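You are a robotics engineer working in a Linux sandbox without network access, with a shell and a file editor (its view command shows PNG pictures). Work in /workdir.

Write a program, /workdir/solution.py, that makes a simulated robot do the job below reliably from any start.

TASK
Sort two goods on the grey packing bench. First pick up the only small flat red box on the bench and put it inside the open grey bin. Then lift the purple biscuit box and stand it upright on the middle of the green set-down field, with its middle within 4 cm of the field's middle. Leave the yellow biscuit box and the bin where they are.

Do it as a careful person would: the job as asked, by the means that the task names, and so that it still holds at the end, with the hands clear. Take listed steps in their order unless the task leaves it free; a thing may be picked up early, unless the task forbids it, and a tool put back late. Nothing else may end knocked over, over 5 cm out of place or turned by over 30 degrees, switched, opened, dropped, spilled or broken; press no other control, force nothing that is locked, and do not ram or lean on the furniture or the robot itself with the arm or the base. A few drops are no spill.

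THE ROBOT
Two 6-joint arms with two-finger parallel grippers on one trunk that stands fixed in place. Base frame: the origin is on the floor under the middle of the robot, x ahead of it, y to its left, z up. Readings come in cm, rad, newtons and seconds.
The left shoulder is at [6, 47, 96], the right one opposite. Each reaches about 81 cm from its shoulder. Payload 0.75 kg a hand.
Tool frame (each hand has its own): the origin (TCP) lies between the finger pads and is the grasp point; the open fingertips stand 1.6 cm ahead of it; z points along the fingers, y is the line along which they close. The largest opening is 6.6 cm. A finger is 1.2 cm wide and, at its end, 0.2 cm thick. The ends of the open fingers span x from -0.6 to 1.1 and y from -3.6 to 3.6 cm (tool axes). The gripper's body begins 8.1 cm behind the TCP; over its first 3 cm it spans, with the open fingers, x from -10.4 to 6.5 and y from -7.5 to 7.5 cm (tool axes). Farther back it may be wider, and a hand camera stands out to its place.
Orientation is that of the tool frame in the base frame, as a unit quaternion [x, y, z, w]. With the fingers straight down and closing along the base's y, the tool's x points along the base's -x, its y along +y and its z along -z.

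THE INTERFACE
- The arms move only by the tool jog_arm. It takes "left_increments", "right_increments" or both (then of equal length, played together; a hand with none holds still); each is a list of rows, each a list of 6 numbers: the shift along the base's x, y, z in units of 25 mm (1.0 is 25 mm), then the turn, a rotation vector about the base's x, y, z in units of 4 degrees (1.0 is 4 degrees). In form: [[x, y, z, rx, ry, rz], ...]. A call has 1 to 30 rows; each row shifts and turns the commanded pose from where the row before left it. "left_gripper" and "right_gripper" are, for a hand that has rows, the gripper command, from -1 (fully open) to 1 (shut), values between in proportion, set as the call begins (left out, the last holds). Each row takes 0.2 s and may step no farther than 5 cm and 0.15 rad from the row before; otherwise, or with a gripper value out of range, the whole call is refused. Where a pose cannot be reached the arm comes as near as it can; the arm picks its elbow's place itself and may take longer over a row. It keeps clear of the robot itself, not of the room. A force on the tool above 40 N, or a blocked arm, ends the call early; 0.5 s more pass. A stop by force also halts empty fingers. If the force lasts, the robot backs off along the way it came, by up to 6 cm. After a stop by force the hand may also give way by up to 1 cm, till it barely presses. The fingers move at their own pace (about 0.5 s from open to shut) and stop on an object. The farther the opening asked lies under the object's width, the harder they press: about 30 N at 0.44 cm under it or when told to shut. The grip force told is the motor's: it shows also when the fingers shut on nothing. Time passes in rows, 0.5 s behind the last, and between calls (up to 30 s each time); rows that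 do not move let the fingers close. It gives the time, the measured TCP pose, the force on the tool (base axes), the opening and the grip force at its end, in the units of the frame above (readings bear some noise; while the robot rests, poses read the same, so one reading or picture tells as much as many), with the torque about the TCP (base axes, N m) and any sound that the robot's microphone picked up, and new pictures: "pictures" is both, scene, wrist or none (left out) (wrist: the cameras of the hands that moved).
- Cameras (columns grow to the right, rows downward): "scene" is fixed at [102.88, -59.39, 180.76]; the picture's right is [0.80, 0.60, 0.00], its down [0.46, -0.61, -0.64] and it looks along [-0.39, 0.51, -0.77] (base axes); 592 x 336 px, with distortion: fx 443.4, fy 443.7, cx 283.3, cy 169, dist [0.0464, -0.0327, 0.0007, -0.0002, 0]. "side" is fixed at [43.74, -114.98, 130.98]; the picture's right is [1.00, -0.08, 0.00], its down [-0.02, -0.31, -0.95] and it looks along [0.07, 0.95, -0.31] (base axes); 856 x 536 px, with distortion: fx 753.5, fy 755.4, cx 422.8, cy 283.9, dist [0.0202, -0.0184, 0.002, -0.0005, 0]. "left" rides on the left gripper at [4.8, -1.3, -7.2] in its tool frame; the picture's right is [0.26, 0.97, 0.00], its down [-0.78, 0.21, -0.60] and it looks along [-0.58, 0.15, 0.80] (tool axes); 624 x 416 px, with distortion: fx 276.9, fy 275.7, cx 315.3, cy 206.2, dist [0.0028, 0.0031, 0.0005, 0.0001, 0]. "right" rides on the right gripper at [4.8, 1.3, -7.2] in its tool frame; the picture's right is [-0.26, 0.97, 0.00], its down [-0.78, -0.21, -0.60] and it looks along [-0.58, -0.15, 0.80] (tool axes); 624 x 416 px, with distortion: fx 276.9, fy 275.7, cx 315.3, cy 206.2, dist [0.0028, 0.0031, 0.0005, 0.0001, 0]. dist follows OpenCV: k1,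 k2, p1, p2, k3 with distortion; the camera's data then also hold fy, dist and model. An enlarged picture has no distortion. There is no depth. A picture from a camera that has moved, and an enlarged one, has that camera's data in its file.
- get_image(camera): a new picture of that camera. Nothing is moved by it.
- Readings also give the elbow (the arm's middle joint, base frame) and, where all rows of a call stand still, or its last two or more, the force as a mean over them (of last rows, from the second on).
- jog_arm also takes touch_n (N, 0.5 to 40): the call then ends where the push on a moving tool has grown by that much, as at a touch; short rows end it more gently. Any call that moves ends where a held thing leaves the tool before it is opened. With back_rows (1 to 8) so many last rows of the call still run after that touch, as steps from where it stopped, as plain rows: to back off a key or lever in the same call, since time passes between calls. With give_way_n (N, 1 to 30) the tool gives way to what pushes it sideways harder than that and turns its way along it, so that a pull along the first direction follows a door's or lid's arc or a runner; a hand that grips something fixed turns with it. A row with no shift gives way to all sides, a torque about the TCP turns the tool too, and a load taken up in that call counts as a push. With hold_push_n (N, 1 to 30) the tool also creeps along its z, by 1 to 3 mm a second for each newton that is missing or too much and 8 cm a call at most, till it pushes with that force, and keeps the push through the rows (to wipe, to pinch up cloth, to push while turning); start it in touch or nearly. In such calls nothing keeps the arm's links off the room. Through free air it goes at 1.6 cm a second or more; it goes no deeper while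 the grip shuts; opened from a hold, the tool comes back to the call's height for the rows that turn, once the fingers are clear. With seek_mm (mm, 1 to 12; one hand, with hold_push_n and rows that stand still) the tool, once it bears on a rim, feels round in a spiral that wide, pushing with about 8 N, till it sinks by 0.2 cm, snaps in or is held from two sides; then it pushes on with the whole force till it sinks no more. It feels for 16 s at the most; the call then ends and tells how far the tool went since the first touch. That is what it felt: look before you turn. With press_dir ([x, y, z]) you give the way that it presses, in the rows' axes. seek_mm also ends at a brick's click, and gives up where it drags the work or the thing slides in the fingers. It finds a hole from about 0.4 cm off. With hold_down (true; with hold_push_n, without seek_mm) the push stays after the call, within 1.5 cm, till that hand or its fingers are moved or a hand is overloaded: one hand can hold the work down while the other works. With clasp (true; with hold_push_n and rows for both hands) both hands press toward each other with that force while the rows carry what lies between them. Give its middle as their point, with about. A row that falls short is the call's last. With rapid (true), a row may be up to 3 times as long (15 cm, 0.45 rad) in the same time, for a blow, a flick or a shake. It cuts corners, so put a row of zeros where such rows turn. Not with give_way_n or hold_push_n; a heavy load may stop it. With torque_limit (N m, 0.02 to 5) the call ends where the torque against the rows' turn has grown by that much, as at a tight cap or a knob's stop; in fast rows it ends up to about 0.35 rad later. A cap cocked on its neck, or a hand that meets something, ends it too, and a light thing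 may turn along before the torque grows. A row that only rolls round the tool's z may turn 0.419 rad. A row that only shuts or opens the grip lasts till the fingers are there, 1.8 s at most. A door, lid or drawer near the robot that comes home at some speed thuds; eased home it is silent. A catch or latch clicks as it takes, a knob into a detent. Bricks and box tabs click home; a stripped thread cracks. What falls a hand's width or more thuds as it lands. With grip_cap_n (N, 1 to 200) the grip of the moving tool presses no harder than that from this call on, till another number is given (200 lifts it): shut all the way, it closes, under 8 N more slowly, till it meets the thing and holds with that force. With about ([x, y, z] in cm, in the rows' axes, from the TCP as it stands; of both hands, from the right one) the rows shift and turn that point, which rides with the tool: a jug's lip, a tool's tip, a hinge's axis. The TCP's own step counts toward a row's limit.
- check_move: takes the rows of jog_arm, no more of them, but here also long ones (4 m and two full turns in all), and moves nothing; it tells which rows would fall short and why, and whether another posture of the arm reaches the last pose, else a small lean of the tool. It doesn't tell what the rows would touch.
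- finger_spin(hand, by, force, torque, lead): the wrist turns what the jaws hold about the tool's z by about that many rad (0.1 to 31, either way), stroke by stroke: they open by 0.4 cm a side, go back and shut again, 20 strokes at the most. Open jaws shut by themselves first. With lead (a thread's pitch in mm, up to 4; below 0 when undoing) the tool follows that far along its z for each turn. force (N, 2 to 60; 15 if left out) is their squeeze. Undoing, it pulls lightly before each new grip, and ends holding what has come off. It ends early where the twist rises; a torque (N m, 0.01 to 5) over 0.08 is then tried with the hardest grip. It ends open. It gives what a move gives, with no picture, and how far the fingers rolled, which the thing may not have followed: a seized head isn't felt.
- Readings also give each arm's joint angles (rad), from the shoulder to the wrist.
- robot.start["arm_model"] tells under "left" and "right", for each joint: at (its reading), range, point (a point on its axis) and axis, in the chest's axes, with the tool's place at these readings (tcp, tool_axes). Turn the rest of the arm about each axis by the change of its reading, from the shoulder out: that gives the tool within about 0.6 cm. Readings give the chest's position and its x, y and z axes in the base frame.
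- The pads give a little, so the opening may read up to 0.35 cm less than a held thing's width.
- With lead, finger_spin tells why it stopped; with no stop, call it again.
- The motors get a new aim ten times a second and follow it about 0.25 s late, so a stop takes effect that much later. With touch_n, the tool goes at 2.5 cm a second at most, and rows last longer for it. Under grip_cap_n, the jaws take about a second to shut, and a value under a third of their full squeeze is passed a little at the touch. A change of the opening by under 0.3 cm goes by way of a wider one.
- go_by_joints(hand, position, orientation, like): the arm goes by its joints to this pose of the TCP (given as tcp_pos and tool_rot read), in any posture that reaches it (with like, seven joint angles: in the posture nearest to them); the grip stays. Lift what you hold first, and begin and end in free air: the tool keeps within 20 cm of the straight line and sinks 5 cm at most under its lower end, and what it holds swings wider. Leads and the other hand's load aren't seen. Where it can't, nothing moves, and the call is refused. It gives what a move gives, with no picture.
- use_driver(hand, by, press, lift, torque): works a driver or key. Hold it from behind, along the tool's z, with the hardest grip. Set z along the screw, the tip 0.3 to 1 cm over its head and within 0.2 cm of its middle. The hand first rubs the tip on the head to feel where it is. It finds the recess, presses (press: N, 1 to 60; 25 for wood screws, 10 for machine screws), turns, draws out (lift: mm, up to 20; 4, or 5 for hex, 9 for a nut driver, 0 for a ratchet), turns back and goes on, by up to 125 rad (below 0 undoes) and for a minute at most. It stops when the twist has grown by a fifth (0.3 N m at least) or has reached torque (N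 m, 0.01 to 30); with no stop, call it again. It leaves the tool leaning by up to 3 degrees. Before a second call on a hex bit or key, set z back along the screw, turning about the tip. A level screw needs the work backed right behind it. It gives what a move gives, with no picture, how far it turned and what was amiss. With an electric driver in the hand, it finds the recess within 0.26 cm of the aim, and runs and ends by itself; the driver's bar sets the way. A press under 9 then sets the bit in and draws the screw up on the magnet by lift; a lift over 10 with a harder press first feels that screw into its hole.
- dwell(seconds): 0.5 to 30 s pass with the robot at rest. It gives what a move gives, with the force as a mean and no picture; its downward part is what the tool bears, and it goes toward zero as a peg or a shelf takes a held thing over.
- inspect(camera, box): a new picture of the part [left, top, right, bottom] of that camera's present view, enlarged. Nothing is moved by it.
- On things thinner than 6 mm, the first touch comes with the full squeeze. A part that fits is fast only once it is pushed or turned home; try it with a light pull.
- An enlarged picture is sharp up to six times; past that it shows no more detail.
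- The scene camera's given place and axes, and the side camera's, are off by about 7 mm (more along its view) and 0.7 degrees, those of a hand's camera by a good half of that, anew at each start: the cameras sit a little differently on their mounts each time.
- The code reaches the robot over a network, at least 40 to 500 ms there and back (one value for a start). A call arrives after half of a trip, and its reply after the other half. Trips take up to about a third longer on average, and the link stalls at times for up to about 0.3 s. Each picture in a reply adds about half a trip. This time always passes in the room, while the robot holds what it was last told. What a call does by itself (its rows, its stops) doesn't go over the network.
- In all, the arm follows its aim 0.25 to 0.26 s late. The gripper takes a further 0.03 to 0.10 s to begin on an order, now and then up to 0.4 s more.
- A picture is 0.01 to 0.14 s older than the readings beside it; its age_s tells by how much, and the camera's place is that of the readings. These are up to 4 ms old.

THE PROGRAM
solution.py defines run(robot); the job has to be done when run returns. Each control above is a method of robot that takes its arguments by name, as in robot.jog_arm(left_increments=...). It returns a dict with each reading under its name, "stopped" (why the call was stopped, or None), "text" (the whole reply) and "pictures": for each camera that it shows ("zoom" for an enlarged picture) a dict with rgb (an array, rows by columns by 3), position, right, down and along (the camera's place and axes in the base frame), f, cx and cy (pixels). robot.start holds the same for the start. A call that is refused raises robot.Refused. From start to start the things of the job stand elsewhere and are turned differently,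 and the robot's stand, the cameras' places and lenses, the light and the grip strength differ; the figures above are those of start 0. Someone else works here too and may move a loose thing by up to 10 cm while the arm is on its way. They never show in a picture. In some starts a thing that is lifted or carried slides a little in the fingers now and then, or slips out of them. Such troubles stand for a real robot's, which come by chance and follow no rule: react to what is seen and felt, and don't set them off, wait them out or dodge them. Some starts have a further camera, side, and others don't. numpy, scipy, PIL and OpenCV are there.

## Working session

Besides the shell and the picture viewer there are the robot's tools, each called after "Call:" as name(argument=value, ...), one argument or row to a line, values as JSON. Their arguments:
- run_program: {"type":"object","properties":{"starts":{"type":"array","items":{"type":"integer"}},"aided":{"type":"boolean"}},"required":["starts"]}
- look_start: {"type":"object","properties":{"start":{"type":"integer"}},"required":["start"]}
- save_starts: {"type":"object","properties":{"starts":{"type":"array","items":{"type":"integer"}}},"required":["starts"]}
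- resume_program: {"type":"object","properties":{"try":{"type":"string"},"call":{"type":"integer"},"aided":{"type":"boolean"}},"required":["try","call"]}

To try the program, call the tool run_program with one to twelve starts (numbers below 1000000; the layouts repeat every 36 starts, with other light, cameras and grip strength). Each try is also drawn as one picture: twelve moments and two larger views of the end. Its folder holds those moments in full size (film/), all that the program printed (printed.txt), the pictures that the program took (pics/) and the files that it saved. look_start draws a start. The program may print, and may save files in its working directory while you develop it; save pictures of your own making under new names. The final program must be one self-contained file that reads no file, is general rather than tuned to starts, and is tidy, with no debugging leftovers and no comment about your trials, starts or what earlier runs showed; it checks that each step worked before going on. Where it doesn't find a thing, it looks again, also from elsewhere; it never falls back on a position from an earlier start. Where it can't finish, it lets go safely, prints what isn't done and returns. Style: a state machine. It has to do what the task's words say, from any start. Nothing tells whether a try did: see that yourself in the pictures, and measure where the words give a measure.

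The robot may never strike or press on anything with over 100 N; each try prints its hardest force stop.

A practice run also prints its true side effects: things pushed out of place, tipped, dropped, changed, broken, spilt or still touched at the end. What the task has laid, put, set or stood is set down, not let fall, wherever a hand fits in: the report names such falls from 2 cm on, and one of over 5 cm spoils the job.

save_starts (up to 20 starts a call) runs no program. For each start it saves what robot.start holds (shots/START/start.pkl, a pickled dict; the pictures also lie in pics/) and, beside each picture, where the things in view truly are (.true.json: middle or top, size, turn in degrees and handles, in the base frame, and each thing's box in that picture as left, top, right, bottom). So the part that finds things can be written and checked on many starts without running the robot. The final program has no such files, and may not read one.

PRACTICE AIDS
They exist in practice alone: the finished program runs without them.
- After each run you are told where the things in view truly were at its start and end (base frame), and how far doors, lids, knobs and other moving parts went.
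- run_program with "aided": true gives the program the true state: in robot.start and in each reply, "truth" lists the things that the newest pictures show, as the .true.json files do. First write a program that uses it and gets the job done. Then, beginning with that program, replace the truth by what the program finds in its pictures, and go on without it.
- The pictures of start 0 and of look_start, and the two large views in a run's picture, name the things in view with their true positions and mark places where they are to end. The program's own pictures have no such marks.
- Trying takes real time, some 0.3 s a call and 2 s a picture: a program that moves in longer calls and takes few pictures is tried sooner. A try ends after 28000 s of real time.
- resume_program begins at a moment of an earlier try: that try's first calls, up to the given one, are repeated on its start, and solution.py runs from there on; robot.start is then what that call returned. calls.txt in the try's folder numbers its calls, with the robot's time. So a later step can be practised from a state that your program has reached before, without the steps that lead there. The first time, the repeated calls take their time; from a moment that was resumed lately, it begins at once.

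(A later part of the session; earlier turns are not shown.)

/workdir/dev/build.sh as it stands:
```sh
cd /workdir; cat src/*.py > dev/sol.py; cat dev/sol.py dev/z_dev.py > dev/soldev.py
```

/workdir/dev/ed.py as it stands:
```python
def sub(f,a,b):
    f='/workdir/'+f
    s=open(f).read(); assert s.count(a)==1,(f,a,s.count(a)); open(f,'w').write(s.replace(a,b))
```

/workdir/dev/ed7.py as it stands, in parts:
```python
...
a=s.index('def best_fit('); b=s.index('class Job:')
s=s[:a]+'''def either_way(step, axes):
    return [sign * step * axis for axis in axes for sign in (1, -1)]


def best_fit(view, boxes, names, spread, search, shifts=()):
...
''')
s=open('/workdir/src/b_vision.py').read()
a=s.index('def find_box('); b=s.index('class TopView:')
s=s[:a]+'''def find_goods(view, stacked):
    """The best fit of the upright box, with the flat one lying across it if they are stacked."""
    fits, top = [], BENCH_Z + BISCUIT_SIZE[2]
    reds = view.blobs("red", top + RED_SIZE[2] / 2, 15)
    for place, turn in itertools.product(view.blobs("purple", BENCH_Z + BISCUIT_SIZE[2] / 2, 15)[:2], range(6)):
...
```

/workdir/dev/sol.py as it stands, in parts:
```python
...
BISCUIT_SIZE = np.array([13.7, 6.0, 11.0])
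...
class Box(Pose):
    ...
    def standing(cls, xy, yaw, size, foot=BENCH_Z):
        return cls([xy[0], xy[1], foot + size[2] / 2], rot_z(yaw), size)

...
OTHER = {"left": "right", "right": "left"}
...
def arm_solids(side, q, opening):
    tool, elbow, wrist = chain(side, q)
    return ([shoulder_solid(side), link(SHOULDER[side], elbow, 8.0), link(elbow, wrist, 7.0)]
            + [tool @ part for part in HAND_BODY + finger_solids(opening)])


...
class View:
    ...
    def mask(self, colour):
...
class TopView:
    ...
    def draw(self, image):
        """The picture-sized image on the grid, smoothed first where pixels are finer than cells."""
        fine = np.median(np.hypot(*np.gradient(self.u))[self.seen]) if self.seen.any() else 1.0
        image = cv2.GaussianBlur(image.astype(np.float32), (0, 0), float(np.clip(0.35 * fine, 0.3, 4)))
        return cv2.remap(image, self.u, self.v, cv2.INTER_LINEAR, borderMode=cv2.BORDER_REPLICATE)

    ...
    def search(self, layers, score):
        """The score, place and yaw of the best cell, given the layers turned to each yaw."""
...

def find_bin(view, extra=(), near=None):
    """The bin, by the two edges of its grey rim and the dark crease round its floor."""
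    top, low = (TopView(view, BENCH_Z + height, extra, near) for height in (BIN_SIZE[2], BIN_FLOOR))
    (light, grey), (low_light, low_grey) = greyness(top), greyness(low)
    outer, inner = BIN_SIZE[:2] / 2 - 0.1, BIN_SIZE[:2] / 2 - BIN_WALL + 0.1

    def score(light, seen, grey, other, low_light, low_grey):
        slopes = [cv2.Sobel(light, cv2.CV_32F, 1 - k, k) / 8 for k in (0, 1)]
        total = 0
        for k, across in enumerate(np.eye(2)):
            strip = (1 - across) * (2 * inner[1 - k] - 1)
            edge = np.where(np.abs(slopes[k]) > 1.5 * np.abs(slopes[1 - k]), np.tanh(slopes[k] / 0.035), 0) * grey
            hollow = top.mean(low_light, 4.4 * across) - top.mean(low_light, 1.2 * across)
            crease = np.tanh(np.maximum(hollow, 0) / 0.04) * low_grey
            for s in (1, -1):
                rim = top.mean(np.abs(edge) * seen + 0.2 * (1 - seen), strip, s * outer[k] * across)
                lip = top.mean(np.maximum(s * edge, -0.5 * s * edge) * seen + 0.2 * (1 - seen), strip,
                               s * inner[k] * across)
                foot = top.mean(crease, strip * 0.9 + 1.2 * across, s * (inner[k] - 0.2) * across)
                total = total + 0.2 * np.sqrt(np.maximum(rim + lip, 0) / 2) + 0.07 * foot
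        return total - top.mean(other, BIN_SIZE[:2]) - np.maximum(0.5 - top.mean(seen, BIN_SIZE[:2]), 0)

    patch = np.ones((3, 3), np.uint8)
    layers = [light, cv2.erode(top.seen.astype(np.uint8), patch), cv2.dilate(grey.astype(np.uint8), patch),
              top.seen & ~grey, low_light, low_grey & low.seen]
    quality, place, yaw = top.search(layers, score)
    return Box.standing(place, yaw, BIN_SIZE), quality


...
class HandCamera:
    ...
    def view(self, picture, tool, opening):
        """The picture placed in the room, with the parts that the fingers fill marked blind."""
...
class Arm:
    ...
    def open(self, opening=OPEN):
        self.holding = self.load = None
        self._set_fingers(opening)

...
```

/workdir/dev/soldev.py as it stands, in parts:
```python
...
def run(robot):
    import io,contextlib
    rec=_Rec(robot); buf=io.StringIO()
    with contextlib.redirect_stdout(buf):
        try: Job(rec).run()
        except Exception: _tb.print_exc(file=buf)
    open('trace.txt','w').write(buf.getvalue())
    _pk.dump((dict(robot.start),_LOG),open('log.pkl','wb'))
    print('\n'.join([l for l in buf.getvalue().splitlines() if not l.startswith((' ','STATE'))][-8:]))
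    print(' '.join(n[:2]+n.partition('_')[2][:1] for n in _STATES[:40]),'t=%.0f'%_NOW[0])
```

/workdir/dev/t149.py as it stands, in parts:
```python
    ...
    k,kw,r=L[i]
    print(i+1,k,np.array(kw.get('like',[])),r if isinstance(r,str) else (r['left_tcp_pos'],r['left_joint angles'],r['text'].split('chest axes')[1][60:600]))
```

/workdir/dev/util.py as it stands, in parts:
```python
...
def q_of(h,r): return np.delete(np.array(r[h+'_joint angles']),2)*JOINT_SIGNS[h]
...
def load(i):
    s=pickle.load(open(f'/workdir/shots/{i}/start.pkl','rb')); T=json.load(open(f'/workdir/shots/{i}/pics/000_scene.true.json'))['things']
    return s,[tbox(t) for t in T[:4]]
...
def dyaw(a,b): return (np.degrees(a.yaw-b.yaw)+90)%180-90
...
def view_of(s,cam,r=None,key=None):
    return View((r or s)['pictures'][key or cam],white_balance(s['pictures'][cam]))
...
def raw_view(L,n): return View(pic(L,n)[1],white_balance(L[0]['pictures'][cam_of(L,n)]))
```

```bash
cd /workdir && cat > dev/unused.py <<'EOF'
import ast,collections,re,sys
src=open('dev/sol.py').read(); t=ast.parse(src)
defs=set()
for n in ast.walk(t):
    if isinstance(n,(ast.FunctionDef,ast.ClassDef)): defs.add(n.name)
    if isinstance(n,ast.Name) and isinstance(n.ctx,ast.Store): defs.add(n.id)
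    if isinstance(n,ast.Attribute) and isinstance(n.ctx,ast.Store): defs.add(n.attr)
use=collections.Counter()
for n in ast.walk(t):
    if isinstance(n,ast.Name) and isinstance(n.ctx,ast.Load): use[n.id]+=1
    if isinstance(n,ast.Attribute) and isinstance(n.ctx,ast.Load): use[n.attr]+=1
    if isinstance(n,ast.Constant) and isinstance(n.value,str): use[n.value]+=1
print('unused',sorted(d for d in defs if not use[d]))
for f in ast.walk(t):
    if isinstance(f,ast.FunctionDef):
        loads={n.id for n in ast.walk(f) if isinstance(n,ast.Name) and isinstance(n.ctx,ast.Load)}
        stores={n.id for n in ast.walk(f) if isinstance(n,ast.Name) and isinstance(n.ctx,ast.Store)}|{a.arg for a in f.args.args}
        x=stores-loads-{'_','self','cls'}
        if x: print(f.name,x)
print([i+1 for i,l in enumerate(src.splitlines()) if len(l)>120 or l!=l.rstrip()])
EOF
python dev/unused.py; grep -n "#" dev/sol.py
```

```text
unused ['_', '__matmul__']
_learn_mount {'evidence'}
[]
15:# ------------------------------------------------------------------ the work place
26:# ------------------------------------------------------------------------ geometry
154:# ------------------------------------------------------------------------ the arms
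165:LEAST_BEND = 0.38  # With a straighter elbow, friction reads as a force that stops the arm.
166:STRAIGHT_WRIST = 0.2  # With less bend than this, rows may spin the wrist the wrong way round.
168:BEHIND = Box.between([-60, -150, 60], [-18, 150, 200])  # The robot's mast, and the room behind it.
174:# Sections of a finger: z, least x, greatest x, and its back's distance from the pad.
282:# -------------------------------------------------------------------------- vision
284:# Least hue, greatest hue (degrees), least saturation and least chroma (of 255).
617:    # The ends of the open fingers as a camera on the tool's +y side sees them: four corners
618:    # of each outline, carried along the line of sight into the plane of the tips.
662:# -------------------------------------------------------------------------- motion
882:# ------------------------------------------------------------------------ planning
884:# `grip` is the tool's pose in the box's frame, `box` where the box then is, `q` the posture.
888:HOVER = {"red": 12.0, "biscuit": 6.5}  # How high each box is held over its place.
889:ARMS_DOUBT = 3.0  # How far one hand may be from where the other expects it.
890:HARD_MOVE, NO_LAY = 9.0, 20.0  # Costs.
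978:        if "field" in self.things:  # The bench's equipment stands beyond the field and far to its left.
1182:# --------------------------------------------------------------- the state machine
1186:GRIP_FORCE = {"red": 28.0, "biscuit": 21.0}  # A harder squeeze dents the cartons.
1188:LEAST_MATCH = {"red": 0.55, "biscuit": 0.75}  # The share of its outline that a box shows from close by.
1189:ONWARD = {"red": "route_red", "biscuit": "stand_biscuit"}  # The state that goes on with a held box.
1257:    # ---- looking
1387:    # ---- moves shared by several states
1531:    # ---- states
```

```bash
cd /workdir/dev && sleep 45; tail -7 /tmp/p4a.txt; pgrep -af p4.py; time timeout 500 python p4.py 13
```

```text
12 B[ 37. -16.] bin[59. 19.]   71 F[ 64. -18.] r vias 0 rows 12 high 7 tilt 0 overbin 0 room 2.7 t 0
13 B[29.  5.] bin[40. 30.]  132 F[ 54. -23.] l vias 0 rows 9 high 6 tilt 0 overbin 0 room 4.5 t 0
      r vias 0 rows 14 high 6 tilt 0 overbin 0 room 6.5 t 0
14 B[46. -8.] bin[57. 29.] -133 F[ 64. -23.] r vias 0 rows 11 high 7 tilt 0 overbin 0 room 2.7 t 0
15 B[42. -8.] bin[44. 34.]  -41 F[ 60. -18.] r vias 0 rows 10 high 6 tilt 0 overbin 0 room 3.5 t 0
16 B[ 28. -13.] bin[45. 26.]  -45 F[ 54. -18.] r vias 0 rows 12 high 6 tilt 0 overbin 0 room 2.6 t 0
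17 B[38. -6.] bin[51. 22.]   16 F[ 60. -18.] r vias 0 rows 11 high 6 tilt 0 overbin 0 room 2.6 t 0
13 B[29.  5.] bin[40. 30.]  132 F[ 54. -23.] l vias 0 rows 9 high 6 tilt 0 overbin 0 room 4.5 t 0
      r vias 0 rows 14 high 6 tilt 0 overbin 0 room 6.5 t 0
real	0m23.168s
user	0m23.061s
sys	0m0.145s
```

```bash
cd /workdir && python - <<'EOF'
import glob,re,collections
import numpy as np
qs=collections.defaultdict(list)
for f in sorted(glob.glob('runs/02[1-4]_*/trace.txt')):
    L=open(f).read().splitlines()
    b=[(re.search(r'#(\d+)',l).group(1),float(l.split('q ')[-1]),l.split('[')[1].split(']')[0].split()[:2]) for l in L if l.startswith('  find_bin')]
    fl=[float(l.split('q ')[-1]) for l in L if l.startswith('  find_field')]
    qs['bin']+=[x[1] for x in b]; qs['field']+=fl
    if min(x[1] for x in b)<0.67: print(f,b)
for k,v in qs.items(): print(k,len(v),np.percentile(v,[0,1,5,25,50,100]))
EOF
```

```text
runs/021_start108/trace.txt [('8', 0.78, ['69.96', '23.01']), ('19', 0.79, ['70.71', '22.43']), ('33', 0.79, ['70.71', '22.43']), ('42', 0.67, ['70.71', '22.43']), ('78', 0.65, ['70.74', '22.86']), ('128', 0.68, ['70.67', '22.47'])]
runs/021_start115/trace.txt [('8', 0.96, ['52.62', '37.84']), ('22', 0.97, ['54.53', '37.44']), ('44', 0.96, ['54.53', '37.44']), ('48', 0.56, ['50.32', '44.16']), ('51', 0.79, ['54.45', '35.79']), ('84', 0.71, ['54.52', '37.22']), ('101', 0.72, ['54.01', '38.23']), ('142', 0.73, ['54.27', '37.73']), ('188', 0.72, ['53.84', '38.56'])]
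runs/021_start118/trace.txt [('8', 0.89, ['62.25', '2.26']), ('20', 0.9, ['63.34', '2.59']), ('38', 0.9, ['63.34', '2.59']), ('43', 0.63, ['63.45', '2.2']), ('58', 0.65, ['62.87', '2.9']), ('61', 0.6, ['60.45', '-2.86']), ('80', 0.61, ['63.17', '2.24']), ('83', 0.68, ['64.24', '2.92']), ('101', 0.63, ['64.74', '3.']), ('105', 0.76, ['63.57', '2.75']), ('140', 0.73, ['63.43', '2.28']), ('157', 0.74, ['62.86', '2.97']), ('201', 0.73, ['63.04', '2.19'])]
runs/021_start128/trace.txt [('8', 0.77, ['58.46', '6.66']), ('22', 0.76, ['58.59', '7.32']), ('37', 0.73, ['58.59', '7.32']), ('43', 0.47, ['58.39', '6.97']), ('75', 0.59, ['59.13', '6.65']), ('76', 0.75, ['59.46', '8.39']), ('95', 0.59, ['59.41', '7.5']), ('96', 0.73, ['59.46', '8.39']), ('139', 0.6, ['60.16', '7.99']), ('140', 0.71, ['59.32', '8.56'])]
runs/022_start174/trace.txt [('8', 0.96, ['34.35', '17.95']), ('20', 0.96, ['34.67', '17.43']), ('35', 0.59, ['42.58', '16.16']), ('38', 0.82, ['34.67', '17.43']), ('73', 0.78, ['35.53', '16.06']), ('113', 0.79, ['35.26', '16.91'])]
runs/022_start175/trace.txt [('8', 0.92, ['40.69', '29.']), ('19', 0.93, ['40.76', '28.46']), ('33', 0.54, ['47.22', '25.39']), ('40', 0.85, ['41.33', '28.43']), ('77', 0.77, ['41.82', '27.62']), ('103', 0.77, ['41.78', '28.36']), ('146', 0.77, ['42.74', '28.99']), ('190', 0.77, ['41.78', '28.36'])]
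runs/023_start184/trace.txt [('8', 0.81, ['42.31', '12.59']), ('20', 0.81, ['43.04', '13.57']), ('39', 0.64, ['43.16', '13.95']), ('42', 0.54, ['43.54', '13.83']), ('77', 0.64, ['42.91', '12.59']), ('115', 0.62, ['42.67', '13.1']), ('116', 0.72, ['41.93', '12.71']), ('135', 0.63, ['42.56', '13.35']), ('167', 0.63, ['42.69', '13.73']), ('197', 0.63, ['42.69', '13.73']), ('242', 0.63, ['42.31', '13.86'])]
runs/023_start185/trace.txt [('8', 0.71, ['66.37', '10.22']), ('24', 0.71, ['64.05', '8.93']), ('42', 0.71, ['64.05', '8.93']), ('47', 0.49, ['64.05', '8.93']), ('85', 0.61, ['65.82', '10.27']), ('86', 0.76, ['64.38', '11.23']), ('126', 0.62, ['64.63', '9.25']), ('127', 0.77, ['64.54', '11.31'])]
runs/023_start192/trace.txt [('8', 0.75, ['58.91', '18.51']), ('19', 0.75, ['59.75', '18.94']), ('33', 0.75, ['59.75', '18.94']), ('38', 0.62, ['59.75', '18.94']), ('74', 0.59, ['57.79', '20.16']), ('75', 0.74, ['59.31', '20.91']), ('117', 0.6, ['59.3', '19.64']), ('118', 0.76, ['59.31', '20.91'])]
runs/023_start194/trace.txt [('8', 0.72, ['57.14', '30.53']), ('23', 0.73, ['57.61', '30.23']), ('26', 0.53, ['54.55', '27.07']), ('62', 0.55, ['57.43', '30.26']), ('63', 0.82, ['58.29', '30.01']), ('106', 0.55, ['57.92', '29.42']), ('107', 0.82, ['58.29', '30.01'])]
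runs/024_start236/trace.txt [('8', 0.78, ['60.21', '8.89']), ('20', 0.78, ['59.17', '8.28']), ('36', 0.76, ['59.17', '8.28']), ('39', 0.63, ['58.97', '7.94']), ('71', 0.58, ['59.01', '6.81']), ('72', 0.72, ['59.67', '8.36']), ('90', 0.57, ['59.06', '7.7']), ('91', 0.73, ['59.67', '8.36']), ('132', 0.58, ['59.47', '8.01']), ('133', 0.7, ['59.67', '8.36'])]
runs/024_start243/trace.txt [('8', 0.81, ['62.01', '22.47']), ('32', 0.81, ['64.5', '21.69']), ('36', 0.66, ['64.5', '21.69']), ('39', 0.95, ['63.39', '22.61']), ('74', 0.63, ['64.32', '21.42']), ('106', 0.63, ['63.61', '22.3']), ('162', 0.63, ['62.45', '22.82'])]
runs/024_start245/trace.txt [('8', 0.86, ['43.6', '19.7']), ('25', 0.62, ['43.72', '19.58']), ('32', 0.86, ['44.12', '19.64']), ('65', 0.8, ['44.05', '19.36']), ('105', 0.8, ['42.92', '18.8'])]
bin 340 [0.47 0.54 0.6  0.75 0.82 1.02]
field 48 [0.7    0.7047 0.737  0.87   0.955  1.    ]
```

```bash
cd /workdir/dev && cat util.py replay.py; cd ..; python - <<'EOF'
import glob,pickle
n=0;no=[]
for f in sorted(glob.glob('shots/*/start.pkl')):
    s=pickle.load(open(f,'rb')); n+=1
    if 'side' not in s['pictures']: no.append(f.split('/')[1])
print(n,no)
import os
print([d for d in sorted(glob.glob('runs/02*')) if not glob.glob(d+'/pics/*side*')])
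EOF
```

```text
import sys,pickle,json,glob,time; sys.path.insert(0,'/workdir/dev')
from sol import *
def q_of(h,r): return np.delete(np.array(r[h+'_joint angles']),2)*JOINT_SIGNS[h]
def pose_of(h,r): return Pose(r[h+'_tcp_pos'],Rotation.from_quat(r[h+'_tool_rot']).as_matrix())
def tbox(t):
    if 'top' in t: return Box.standing(t['top'],np.radians(t['yaw']),FIELD_SIZE)
    if 'bin' in t['name']: return Box.standing(t['centre'],np.radians(t['yaw']+90),BIN_SIZE)
    return Box(t['centre'],rot_z(np.radians(t['yaw'])),t['size'])
def load(i):
    s=pickle.load(open(f'/workdir/shots/{i}/start.pkl','rb')); T=json.load(open(f'/workdir/shots/{i}/pics/000_scene.true.json'))['things']
    return s,[tbox(t) for t in T[:4]]
def draw(im,view,b,col=(0,255,0),S=1):
    u=(view.project(b.corners())+.5)*S-.5
    for i in range(8):
        for j in range(i):
            if bin(i^j).count('1')==1: cv2.line(im,tuple(np.clip(u[i]*16,-1e6,1e6).astype(int)),tuple(np.clip(u[j]*16,-1e6,1e6).astype(int)),col,1,cv2.LINE_AA,4)
def dyaw(a,b): return (np.degrees(a.yaw-b.yaw)+90)%180-90
def sheet(ims,n,name='/tmp/a.png',size=None):
    size=size or ims[0].shape[1::-1]
    ims=[cv2.resize(i,size,interpolation=cv2.INTER_AREA) for i in ims]; ims+=[ims[0]*0]*(-len(ims)%n)
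    cv2.imwrite(name,np.vstack([np.hstack(ims[k:k+n]) for k in range(0,len(ims),n)]))
def view_of(s,cam,r=None,key=None):
    return View((r or s)['pictures'][key or cam],white_balance(s['pictures'][cam]))
def runlog(name):
    d=glob.glob(f'/workdir/runs/{name}*')[0]
    return pickle.load(open(d+'/log.pkl','rb'))
def pic(L,n):
    return list(L[1][n-1][2]['pictures'].items())[0]
def bgr(v): return np.clip(v.rgb[...,::-1],0,255).astype(np.uint8).copy()
def cam_of(L,n): return L[1][n-1][1]['camera']
def raw_view(L,n): return View(pic(L,n)[1],white_balance(L[0]['pictures'][cam_of(L,n)]))
import sys,pickle,glob,importlib; sys.path.insert(0,'/workdir/dev')
import numpy as np
np.set_printoptions(precision=2,suppress=True,linewidth=200)
class Stop(BaseException): pass
class Fake:
    class Refused(Exception): pass
    def __init__(s,L,upto): s.start,s.log=L; s.n=0; s.upto=upto
    def __getattr__(s,k):
        def call(**kw):
            if s.n>=min(s.upto,len(s.log)): s.next=(k,kw); raise Stop()
            name,args,r=s.log[s.n]; s.n+=1
            assert name==k,(s.n,name,k)
            if isinstance(r,str): raise s.Refused(r)
            return r
        return call
def replay(name,upto,mod):
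    L=pickle.load(open(glob.glob(f'/workdir/runs/{name}')[0]+'/log.pkl','rb'))
    m=importlib.import_module(mod); job=m.Job(Fake(L,upto))
    try: job.run()
    except Stop: pass
    return m,job,L
36 []
[]
```

```bash
cd /workdir/dev && cat > b9.py <<'EOF'
from util import *
import sol,re,inspect
src=inspect.getsource(sol.find_bin)
new=src.replace('top.seen & ~grey, low_light','top.seen & ~grey & (top.draw(view.mask("red")) < 0.05), low_light').replace('def find_bin','def find_bin2')
exec(new,sol.__dict__)
for d in sorted(glob.glob('/workdir/runs/02[34]_*'))[int(sys.argv[1])::2]:
    T=open(d+'/trace.txt').read().splitlines(); L=pickle.load(open(d+'/log.pkl','rb'))
    ks=[i for i,l in enumerate(T) if l.startswith('  goods') and ' scene ' in l and "'red'" not in l and 'biscuit' in l]
    for k in ks[:1]:
        n=int(re.search(r'#(\d+)',T[k]).group(1)); m=re.search(r'\[(.*?)\] yaw (-?\d+)',T[k])
        b=Box.standing([float(x) for x in m.group(1).split()],np.radians(float(m.group(2))),BISCUIT_SIZE)
        v=raw_view(L,n-1); r=next(x[2] for x in L[1][:n][::-1] if isinstance(x[2],dict) and 'left_joint angles' in x[2])
        v.solids=[s for h in OTHER for s in arm_solids(h,q_of(h,r),6.6)]
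        a,qa=sol.find_bin(v,[b]); c,qc=sol.find_bin2(v,[b])
        f,qf=sol.find_bin2(v,[b,Box(c.p,c.R,[22,12,12])])
        print(d[-12:],'old %.2f new %.2f'%(qa,qc),'moved',(c.p-a.p)[:2].round(1),round(dyaw(a,c)),'false %.2f'%qf,(f.p-c.p)[:2].round(),flush=True)
EOF
(python b9.py 0 > /tmp/o0.txt 2>&1 &); python b9.py 1 > /tmp/o1.txt 2>&1; sleep 15; cat /tmp/o0.txt /tmp/o1.txt
```

```text
023_start181 old 0.81 new 0.89 moved [0. 0.] 0 false 0.70 [0. 0.]
023_start184 old 0.64 new 0.81 moved [0. 0.] 0 false 0.56 [-1. -4.]
023_start187 old 0.71 new 0.86 moved [0. 0.] 0 false 0.72 [0. 0.]
023_start192 old 0.59 new 0.75 moved [0. 0.] 0 false 0.53 [-6. -3.]
023_start194 old 0.54 new 0.71 moved [0. 0.] 0 false 0.59 [-3. -3.]
023_start196 old 0.88 new 0.88 moved [0. 0.] 0 false 0.71 [ 0. -0.]
024_start232 old 0.72 new 0.83 moved [0. 0.] 0 false 0.62 [0. 0.]
024_start236 old 0.57 new 0.74 moved [0. 0.] 0 false 0.50 [-0. -0.]
024_start238 old 0.76 new 0.94 moved [0. 0.] 0 false 0.76 [0. 0.]
024_start240 old 0.81 new 0.98 moved [0. 0.] 0 false 0.84 [0. 0.]
024_start242 old 0.82 new 0.99 moved [0. 0.] 0 false 0.82 [0. 0.]
024_start245 old 0.80 new 0.84 moved [0. 0.] 0 false 0.66 [ 0. -0.]
023_start183 old 0.79 new 0.94 moved [0. 0.] 0 false 0.73 [0. 0.]
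023_start185 old 0.61 new 0.71 moved [0. 0.] 0 false 0.42 [  9. -80.]
023_start191 old 0.89 new 0.97 moved [0. 0.] 0 false 0.82 [0. 0.]
023_start193 old 0.86 new 1.00 moved [0. 0.] 0 false 0.83 [0. 0.]
023_start195 old 0.78 new 0.89 moved [0. 0.] 0 false 0.69 [0. 0.]
023_start197 old 0.80 new 0.95 moved [0. 0.] 0 false 0.77 [0. 0.]
024_start234 old 0.78 new 0.87 moved [0. 0.] 0 false 0.68 [ 0. -0.]
024_start237 old 0.77 new 0.91 moved [0. 0.] 0 false 0.75 [0. 0.]
024_start239 old 0.78 new 0.93 moved [0. 0.] 0 false 0.76 [0. 0.]
024_start241 old 0.75 new 0.92 moved [0. 0.] 0 false 0.82 [0. 0.]
024_start243 old 0.63 new 0.79 moved [0. 0.] 0 false 0.56 [0. 0.]
024_start248 old 0.74 new 0.92 moved [0. 0.] 0 false 0.82 [0. 0.]
```

```bash
cd /workdir/dev && cat > ed9.py <<'EOF'
from ed import sub
sub('src/b_vision.py', '''    patch = np.ones((3, 3), np.uint8)
    layers = [light, cv2.erode(top.seen.astype(np.uint8), patch), cv2.dilate(grey.astype(np.uint8), patch),
              top.seen & ~grey, low_light, low_grey & low.seen]
''', '''    patch, red = np.ones((3, 3), np.uint8), top.draw(view.mask("red")) > 0.05
    layers = [light, cv2.erode(top.seen.astype(np.uint8), patch), cv2.dilate(grey.astype(np.uint8), patch),
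              top.seen & ~grey & ~red, low_light, low_grey & low.seen]
''')
EOF
python ed9.py; cd ..; sh dev/build.sh; cp dev/sol.py dev/sol025.py; sed 's/    rec=_Rec(robot); buf=io.StringIO()/    rec=_Rec(robot); buf=io.StringIO(); rec.start=dict(robot.start); rec.start["pictures"]={k:v for k,v in robot.start["pictures"].items() if k!="side"}/' dev/soldev.py > solution.py; grep -c 'k!="side"' solution.py; python - <<'EOF'
import sys; sys.path.insert(0,'/workdir/dev')
from util import *
w=[]
for i in range(0,36,2):
    s,T=load(i); v=view_of(s,'scene'); v.solids=[x for h in OTHER for x in arm_solids(h,q_of(h,s),6.6)]
    b,q=find_bin(v,[T[0],T[2]]); w.append((i,round(q,2),round(float(np.linalg.norm(b.p-T[1].p)),1),round(dyaw(b,T[1]))))
print(w)
EOF
```

```text
1
[(0, 0.94, 1.7, 1), (2, 0.83, 1.6, -1), (4, 0.96, 0.6, 0), (6, 0.79, 2.2, 0), (8, 0.91, 1.0, -1), (10, 0.85, 3.2, 1), (12, 0.92, 1.6, 0), (14, 0.69, 1.0, 0), (16, 0.91, 2.7, 0), (18, 0.92, 2.6, 0), (20, 0.87, 1.2, 1), (22, 0.93, 0.9, -1), (24, 0.98, 1.1, -1), (26, 0.97, 1.2, 0), (28, 0.89, 1.1, 0), (30, 0.84, 0.7, -1), (32, 0.93, 1.4, 1), (34, 0.96, 0.8, 0)]
```

Call:
run_program(
  starts=[252,254,257,261,262,265,266,280,283,285,286,287],
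)

```text
start 252: the program ran to its end; ended at 242 s after 138 calls; force stops 0; side effects: none; picture: runs/025_start252/film.png
truly, at the start (base frame, cm): small red box middle [52.2, -5.9, 88.5], turned 88.0 degrees; grey order bin middle [70.7, 23.5, 81.2], turned 169.0 degrees; biscuit box middle [52.2, -5.9, 82.0], turned -2.0 degrees; green set-down field top [64.5, -13.0, 76.5], turned -90.0 degrees; front clamp lever middle [68.3, -76.0, 84.1], turned to -25.0 degrees (shut -25.0, open 25.0)
truly, at the end (base frame, cm): small red box middle [70.7, 22.6, 78.0], turned -99.0 degrees; grey order bin middle [70.7, 23.5, 81.2], turned 169.0 degrees; biscuit box middle [64.8, -13.0, 82.0], turned 3.0 degrees; green set-down field top [64.5, -13.0, 76.5], turned -90.0 degrees
truly, parts that move: front clamp lever turns from -25 (shut) to 25 (open) degrees: -25 at the start, -25 to -25 on the way, -25 at the end; start button slides from 0 (shut) to 5 (open) mm: -0 at the start, -0 to -0 on the way, -0 at the end; shipping box lid turns from 0 (shut) to 112 (open) degrees: -0 at the start, -0 to -0 on the way, -0 at the end; stop button slides from 0 (shut) to 5 (open) mm: -0 at the start, -0 to -0 on the way, -0 at the end; jog button slides from 0 (shut) to 5 (open) mm: -0 at the start, -0 to -0 on the way, -0 at the end; main switch turns from 0 (shut) to 90 (open) degrees: 90 at the start, 90 to 90 on the way, 90 at the end; reset button slides from 0 (shut) to 5 (open) mm: -0 at the start, -0 to -0 on the way, -0 at the end; lane selector turns from -60 (shut) to 60 (open) degrees: -60 at the start, -60 to -60 on the way, -60 at the end
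grip_biscuit: the purple box is no longer where the right hand saw it
The red box is in the bin and the purple box stands on the field.
su pir chl ror par ror lar su grb re su grb chl stb su t=241

start 254: the program ran to its end; ended at 234 s after 141 calls; force stops 0; side effects: none; picture: runs/025_start254/film.png
truly, at the start (base frame, cm): small red box middle [34.0, -23.2, 88.5], turned 163.0 degrees; grey order bin middle [65.3, 8.1, 81.2], turned 88.0 degrees; biscuit box middle [34.0, -23.2, 82.0], turned 73.0 degrees; green set-down field top [64.5, -18.0, 76.5], turned -90.0 degrees
truly, at the end (base frame, cm): small red box middle [62.1, 8.1, 78.0], turned -170.0 degrees; grey order bin middle [65.3, 8.1, 81.2], turned 88.0 degrees; biscuit box middle [64.4, -18.2, 82.0], turned 180.0 degrees; green set-down field top [64.5, -18.0, 76.5], turned -90.0 degrees
truly, parts that move: start button slides from 0 (shut) to 5 (open) mm: -0 at the start, -0 to -0 on the way, -0 at the end; stop button slides from 0 (shut) to 5 (open) mm: -0 at the start, -0 to -0 on the way, -0 at the end; jog button slides from 0 (shut) to 5 (open) mm: -0 at the start, -0 to -0 on the way, -0 at the end; shipping box lid turns from 0 (shut) to 112 (open) degrees: -0 at the start, -0 to -0 on the way, -0 at the end; reset button slides from 0 (shut) to 5 (open) mm: -0 at the start, -0 to -0 on the way, -0 at the end; main switch turns from 0 (shut) to 90 (open) degrees: 90 at the start, 90 to 90 on the way, 90 at the end; lane selector turns from -60 (shut) to 60 (open) degrees: -60 at the start, -60 to -60 on the way, -60 at the end
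grip_biscuit: the purple box is no longer where the right hand saw it
The red box is in the bin and the purple box stands on the field.
su pir chl ror par ror lar su grb re su grb chl stb su t=234

start 257: the program ran to its end; ended at 203 s after 127 calls; force stops 0; side effects: none; picture: runs/025_start257/film.png
truly, at the start (base frame, cm): small red box middle [48.1, -28.8, 88.5], turned -44.0 degrees; grey order bin middle [64.8, 9.9, 81.2], turned -114.0 degrees; biscuit box middle [48.1, -28.8, 82.0], turned -134.0 degrees; green set-down field top [59.5, -18.0, 76.5], turned -90.0 degrees
truly, at the end (base frame, cm): small red box middle [61.9, 8.9, 78.0], turned 159.0 degrees; grey order bin middle [64.8, 9.9, 81.2], turned -114.0 degrees; biscuit box middle [59.6, -18.4, 82.0], turned -118.0 degrees
truly, parts that move: start button slides from 0 (shut) to 5 (open) mm: -0 at the start, -0 to -0 on the way, -0 at the end; shipping box lid turns from 0 (shut) to 112 (open) degrees: -0 at the start, -0 to -0 on the way, -0 at the end; stop button slides from 0 (shut) to 5 (open) mm: -0 at the start, -0 to -0 on the way, -0 at the end; jog button slides from 0 (shut) to 5 (open) mm: -0 at the start, -0 to -0 on the way, -0 at the end; main switch turns from 0 (shut) to 90 (open) degrees: 90 at the start, 90 to 90 on the way, 90 at the end; reset button slides from 0 (shut) to 5 (open) mm: -0 at the start, -0 to -0 on the way, -0 at the end; lane selector turns from -60 (shut) to 60 (open) degrees: -60 at the start, -60 to -60 on the way, -60 at the end
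The red box is in the bin and the purple box stands on the field.
su pir chl ror par ror lar su grb chl stb su t=203

start 261: the program ran to its end; ended at 376 s after 204 calls; force stops 0; side effects: none; picture: runs/025_start261/film.png
truly, at the start (base frame, cm): small red box middle [52.3, -1.3, 88.5], turned 59.0 degrees; grey order bin middle [51.6, 25.1, 81.2], turned 120.0 degrees; biscuit box middle [52.3, -1.3, 82.0], turned -31.0 degrees; green set-down field top [59.5, -18.0, 76.5], turned -90.0 degrees
truly, at the end (base frame, cm): small red box middle [53.9, 23.3, 78.0], turned -153.0 degrees; grey order bin middle [51.6, 25.1, 81.2], turned 120.0 degrees; biscuit box middle [59.1, -18.6, 82.0], turned 0.0 degrees; green set-down field top [59.5, -18.0, 76.5], turned -90.0 degrees; biscuit box middle [57.0, 57.6, 82.0], turned -84.0 degrees
truly, parts that move: jog button slides from 0 (shut) to 5 (open) mm: -0 at the start, -0 to -0 on the way, -0 at the end; reset button slides from 0 (shut) to 5 (open) mm: -0 at the start, -0 to -0 on the way, -0 at the end; stop button slides from 0 (shut) to 5 (open) mm: -0 at the start, -0 to -0 on the way, -0 at the end; emergency stop knob slides from 0 (shut) to 13 (open) mm: 0 at the start, 0 to 0 on the way, 0 at the end; front clamp lever turns from -25 (shut) to 25 (open) degrees: -25 at the start, -25 to -25 on the way, -25 at the end; start button slides from 0 (shut) to 5 (open) mm: -0 at the start, -0 to -0 on the way, -0 at the end; lane selector turns from -60 (shut) to 60 (open) degrees: -60 at the start, -60 to -60 on the way, -60 at the end; direction selector turns from -45 (shut) to 45 (open) degrees: 45 at the start, 45 to 45 on the way, 45 at the end
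grip_biscuit: the purple box is no longer where the left hand saw it
The red box is in the bin and the purple box stands on the field.
su pir chl ror par ror lar su grb re su grb chl stb su grb chl stb su t=374

start 262: the program ran to its end; ended at 281 s after 161 calls; force stops 0; side effects: none; picture: runs/025_start262/film.png
truly, at the start (base frame, cm): small red box middle [38.0, -22.4, 88.5], turned -47.0 degrees; grey order bin middle [61.7, 2.4, 81.2], turned 17.0 degrees; biscuit box middle [38.0, -22.4, 82.0], turned -137.0 degrees; green set-down field top [64.5, -23.0, 76.5], turned -90.0 degrees
truly, at the end (base frame, cm): small red box middle [59.7, 5.0, 78.0], turned -64.0 degrees; grey order bin middle [61.7, 2.4, 81.2], turned 17.0 degrees; biscuit box middle [64.4, -23.7, 82.0], turned 1.0 degrees; green set-down field top [64.5, -23.0, 76.5], turned -90.0 degrees
truly, parts that move: start button slides from 0 (shut) to 5 (open) mm: -0 at the start, -0 to -0 on the way, -0 at the end; stop button slides from 0 (shut) to 5 (open) mm: -0 at the start, -0 to -0 on the way, -0 at the end; shipping box lid turns from 0 (shut) to 112 (open) degrees: -0 at the start, -0 to -0 on the way, -0 at the end; jog button slides from 0 (shut) to 5 (open) mm: -0 at the start, -0 to -0 on the way, -0 at the end; main switch turns from 0 (shut) to 90 (open) degrees: 90 at the start, 90 to 90 on the way, 90 at the end
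The purple box has slid in the fingers and is put back.
The red box is in the bin and the purple box stands on the field.
su pir chl ror par ror lar su grb chl su grb chl stb su t=280

start 265: the program ran to its end; ended at 327 s after 184 calls; force stops 0; side effects: none; picture: runs/025_start265/film.png
truly, at the start (base frame, cm): small red box middle [29.3, 5.2, 88.5], turned 70.0 degrees; grey order bin middle [40.0, 29.8, 81.2], turned 42.0 degrees; biscuit box middle [29.3, 5.2, 82.0], turned -20.0 degrees; green set-down field top [54.5, -23.0, 76.5], turned -90.0 degrees
truly, at the end (base frame, cm): small red box middle [42.0, 29.1, 78.0], turned -40.0 degrees; grey order bin middle [40.0, 29.8, 81.2], turned 42.0 degrees; biscuit box middle [54.8, -23.7, 82.0], turned -1.0 degrees; green set-down field top [54.5, -23.0, 76.5], turned -90.0 degrees; biscuit box middle [52.0, 60.1, 82.0], turned -84.0 degrees
truly, parts that move: shipping box lid turns from 0 (shut) to 112 (open) degrees: -0 at the start, -0 to -0 on the way, -0 at the end; start button slides from 0 (shut) to 5 (open) mm: -0 at the start, -0 to -0 on the way, -0 at the end
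grip_biscuit: there is no room to look at the box
The red box is in the bin and the purple box stands on the field.
su pir chl ror par ror lar su grb re su grb chl stb su grb chl stb su t=325

start 266: the program ran to its end; ended at 170 s after 111 calls; force stops 0; side effects: none; picture: runs/025_start266/film.png
truly, at the start (base frame, cm): small red box middle [45.9, -7.6, 88.5], turned 133.0 degrees; grey order bin middle [57.3, 29.4, 81.2], turned 137.0 degrees; biscuit box middle [45.9, -7.6, 82.0], turned 43.0 degrees; green set-down field top [64.5, -23.0, 76.5], turned -90.0 degrees
truly, at the end (base frame, cm): small red box middle [55.6, 26.9, 78.0], turned -131.0 degrees; grey order bin middle [57.3, 29.4, 81.2], turned 137.0 degrees; biscuit box middle [64.6, -22.6, 82.0], turned -4.0 degrees; green set-down field top [64.5, -23.0, 76.5], turned -90.0 degrees
truly, parts that move: check scale tare button slides from 0 (shut) to 2 (open) mm: -0 at the start, -0 to -0 on the way, -0 at the end; shipping box lid turns from 0 (shut) to 112 (open) degrees: -0 at the start, -0 to -0 on the way, -0 at the end; start button slides from 0 (shut) to 5 (open) mm: -0 at the start, -0 to -0 on the way, -0 at the end; stop button slides from 0 (shut) to 5 (open) mm: -0 at the start, -0 to -0 on the way, -0 at the end; main switch turns from 0 (shut) to 90 (open) degrees: 90 at the start, 90 to 90 on the way, 90 at the end; jog button slides from 0 (shut) to 5 (open) mm: -0 at the start, -0 to -0 on the way, -0 at the end; lane selector turns from -60 (shut) to 60 (open) degrees: -60 at the start, -60 to -60 on the way, -60 at the end; reset button slides from 0 (shut) to 5 (open) mm: -0 at the start, -0 to -0 on the way, -0 at the end
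The red box is in the bin and the purple box stands on the field.
su pir chl ror lar su grb chl stb su t=169

start 280: the program ran to its end; ended at 226 s after 138 calls; force stops 0; side effects: none; picture: runs/025_start280/film.png
truly, at the start (base frame, cm): small red box middle [35.9, -24.6, 88.5], turned 161.0 degrees; grey order bin middle [63.4, 15.2, 81.2], turned -139.0 degrees; biscuit box middle [35.9, -24.6, 82.0], turned 71.0 degrees; green set-down field top [59.5, -18.0, 76.5], turned -90.0 degrees
truly, at the end (base frame, cm): small red box middle [60.6, 18.8, 78.0], turned 134.0 degrees; grey order bin middle [63.4, 15.2, 81.2], turned -139.0 degrees; biscuit box middle [59.7, -18.1, 82.0], turned 179.0 degrees; green set-down field top [59.5, -18.0, 76.5], turned -90.0 degrees; biscuit box middle [57.0, 43.2, 82.0], turned -84.0 degrees
truly, parts that move: start button slides from 0 (shut) to 5 (open) mm: -0 at the start, -0 to -0 on the way, -0 at the end; stop button slides from 0 (shut) to 5 (open) mm: -0 at the start, -0 to -0 on the way, -0 at the end; jog button slides from 0 (shut) to 5 (open) mm: -0 at the start, -0 to -0 on the way, -0 at the end; shipping box lid turns from 0 (shut) to 112 (open) degrees: -0 at the start, -0 to -0 on the way, -0 at the end; main switch turns from 0 (shut) to 90 (open) degrees: 90 at the start, 90 to 90 on the way, 90 at the end; reset button slides from 0 (shut) to 5 (open) mm: -0 at the start, -0 to -0 on the way, -0 at the end; lane selector turns from -60 (shut) to 60 (open) degrees: -60 at the start, -60 to -60 on the way, -60 at the end; direction selector turns from -45 (shut) to 45 (open) degrees: 45 at the start, 45 to 45 on the way, 45 at the end
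grip_biscuit: the purple box is no longer where the right hand saw it
The red box is in the bin and the purple box stands on the field.
su pir chl ror par ror lar su grb re su grb chl stb su t=225

start 283: the program ran to its end; ended at 504 s after 296 calls; force stops 0; side effects: none; picture: runs/025_start283/film.png
truly, at the start (base frame, cm): small red box middle [53.1, 0.1, 88.5], turned 68.0 degrees; grey order bin middle [41.6, 28.2, 81.2], turned -48.0 degrees; biscuit box middle [53.1, 0.1, 82.0], turned -22.0 degrees; green set-down field top [59.5, -18.0, 76.5], turned -90.0 degrees
truly, at the end (base frame, cm): small red box middle [44.2, 29.2, 78.0], turned -140.0 degrees; grey order bin middle [41.6, 28.2, 81.2], turned -48.0 degrees; biscuit box middle [58.1, -18.2, 82.0], turned 2.0 degrees; green set-down field top [59.5, -18.0, 76.5], turned -90.0 degrees; biscuit box middle [57.0, 62.2, 82.0], turned -84.0 degrees
truly, parts that move: shipping box lid turns from 0 (shut) to 112 (open) degrees: -0 at the start, -0 to -0 on the way, -0 at the end; start button slides from 0 (shut) to 5 (open) mm: -0 at the start, -0 to -0 on the way, -0 at the end; stop button slides from 0 (shut) to 5 (open) mm: -0 at the start, -0 to -0 on the way, -0 at the end; main switch turns from 0 (shut) to 90 (open) degrees: 90 at the start, 90 to 90 on the way, 90 at the end; jog button slides from 0 (shut) to 5 (open) mm: -0 at the start, -0 to -0 on the way, -0 at the end; lane selector turns from -60 (shut) to 60 (open) degrees: -60 at the start, -60 to -60 on the way, -60 at the end
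grip_biscuit: the left arm was stopped: stopped in row 8 (left hand): the held thing left the tool; the commanded pose is now the measured one
The purple box has slid in the fingers and is put back.
grip_biscuit: the right arm was stopped: stopped in row 8 (right hand): the held thing left the tool; the commanded pose is now the measured one
The red box is in the bin and the purple box stands on the field.
su pir chl ror par ror lar su grb re su grb chl stb su grb chl su grb re su grb chl stb su t=503

start 285: the program ran to its end; ended at 200 s after 111 calls; force stops 0; side effects: none; picture: runs/025_start285/film.png
truly, at the start (base frame, cm): small red box middle [40.3, -19.1, 88.5], turned 87.0 degrees; grey order bin middle [45.9, 21.4, 81.2], turned 157.0 degrees; biscuit box middle [40.3, -19.1, 82.0], turned -3.0 degrees; green set-down field top [64.5, -23.0, 76.5], turned -90.0 degrees
truly, at the end (base frame, cm): small red box middle [45.6, 21.2, 78.0], turned 72.0 degrees; grey order bin middle [45.9, 21.4, 81.2], turned 157.0 degrees; biscuit box middle [64.7, -23.6, 82.0], turned 0.0 degrees; green set-down field top [64.5, -23.0, 76.5], turned -90.0 degrees
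truly, parts that move: start button slides from 0 (shut) to 5 (open) mm: -0 at the start, -0 to -0 on the way, -0 at the end; stop button slides from 0 (shut) to 5 (open) mm: -0 at the start, -0 to -0 on the way, -0 at the end; shipping box lid turns from 0 (shut) to 112 (open) degrees: -0 at the start, -0 to -0 on the way, -0 at the end; main switch turns from 0 (shut) to 90 (open) degrees: 90 at the start, 90 to 90 on the way, 90 at the end; jog button slides from 0 (shut) to 5 (open) mm: -0 at the start, -0 to -0 on the way, -0 at the end; lane selector turns from -60 (shut) to 60 (open) degrees: -60 at the start, -60 to -60 on the way, -60 at the end; reset button slides from 0 (shut) to 5 (open) mm: -0 at the start, -0 to -0 on the way, -0 at the end
The red box is in the bin and the purple box stands on the field.
su pir chl ror par ror lar su grb chl stb su t=199

start 286: the program ran to its end; ended at 183 s after 114 calls; force stops 0; side effects: none; picture: runs/025_start286/film.png
truly, at the start (base frame, cm): small red box middle [33.3, -31.0, 88.5], turned -88.0 degrees; grey order bin middle [48.0, 9.4, 81.2], turned -24.0 degrees; biscuit box middle [33.3, -31.0, 82.0], turned -178.0 degrees; green set-down field top [54.5, -18.0, 76.5], turned -90.0 degrees; start button middle [69.0, -38.8, 82.9], slid to -0.0 (shut 0.0, open 0.5)
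truly, at the end (base frame, cm): small red box middle [47.6, 7.0, 78.0], turned -117.0 degrees; grey order bin middle [48.0, 9.4, 81.2], turned -24.0 degrees; biscuit box middle [54.9, -18.1, 82.0], turned 180.0 degrees; green set-down field top [54.5, -18.0, 76.5], turned -90.0 degrees; biscuit box middle [52.0, 39.1, 82.0], turned -84.0 degrees
truly, parts that move: start button slides from 0 (shut) to 5 (open) mm: -0 at the start, -0 to -0 on the way, -0 at the end; stop button slides from 0 (shut) to 5 (open) mm: -0 at the start, -0 to -0 on the way, -0 at the end; jog button slides from 0 (shut) to 5 (open) mm: -0 at the start, -0 to -0 on the way, -0 at the end; reset button slides from 0 (shut) to 5 (open) mm: -0 at the start, -0 to -0 on the way, -0 at the end; emergency stop knob slides from 0 (shut) to 13 (open) mm: 0 at the start, 0 to 0 on the way, 0 at the end; front clamp lever turns from -25 (shut) to 25 (open) degrees: -25 at the start, -25 to -25 on the way, -25 at the end; main switch turns from 0 (shut) to 90 (open) degrees: 90 at the start, 90 to 90 on the way, 90 at the end; shipping box lid turns from 0 (shut) to 112 (open) degrees: -0 at the start, -0 to -0 on the way, -0 at the end
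The red box is in the bin and the purple box stands on the field.
su pir chl ror lar su grb chl stb su t=182

start 287: the program ran to its end; ended at 187 s after 118 calls; force stops 0; side effects: none; picture: runs/025_start287/film.png
truly, at the start (base frame, cm): small red box middle [33.9, -5.7, 88.5], turned -26.0 degrees; grey order bin middle [39.0, 16.4, 81.2], turned 77.0 degrees; biscuit box middle [33.9, -5.7, 82.0], turned -116.0 degrees; green set-down field top [54.5, -13.0, 76.5], turned -90.0 degrees
truly, at the end (base frame, cm): small red box middle [40.0, 13.0, 81.5], turned -21.0 degrees; grey order bin middle [39.0, 16.4, 81.2], turned 77.0 degrees; biscuit box middle [54.3, -12.4, 82.0], turned -123.0 degrees; green set-down field top [54.5, -13.0, 76.5], turned -90.0 degrees; biscuit box middle [47.5, 54.0, 82.0], turned -84.0 degrees
truly, parts that move: shipping box lid turns from 0 (shut) to 112 (open) degrees: -0 at the start, -0 to -0 on the way, -0 at the end; start button slides from 0 (shut) to 5 (open) mm: -0 at the start, -0 to -0 on the way, -0 at the end; stop button slides from 0 (shut) to 5 (open) mm: -0 at the start, -0 to -0 on the way, -0 at the end; main switch turns from 0 (shut) to 90 (open) degrees: 90 at the start, 90 to 90 on the way, 90 at the end; jog button slides from 0 (shut) to 5 (open) mm: -0 at the start, -0 to -0 on the way, -0 at the end; lane selector turns from -60 (shut) to 60 (open) degrees: -60 at the start, -60 to -60 on the way, -60 at the end; reset button slides from 0 (shut) to 5 (open) mm: -0 at the start, -0 to -0 on the way, -0 at the end
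The red box is in the bin and the purple box stands on the field.
su pir chl ror par ror lar su grb chl stb su t=186
```

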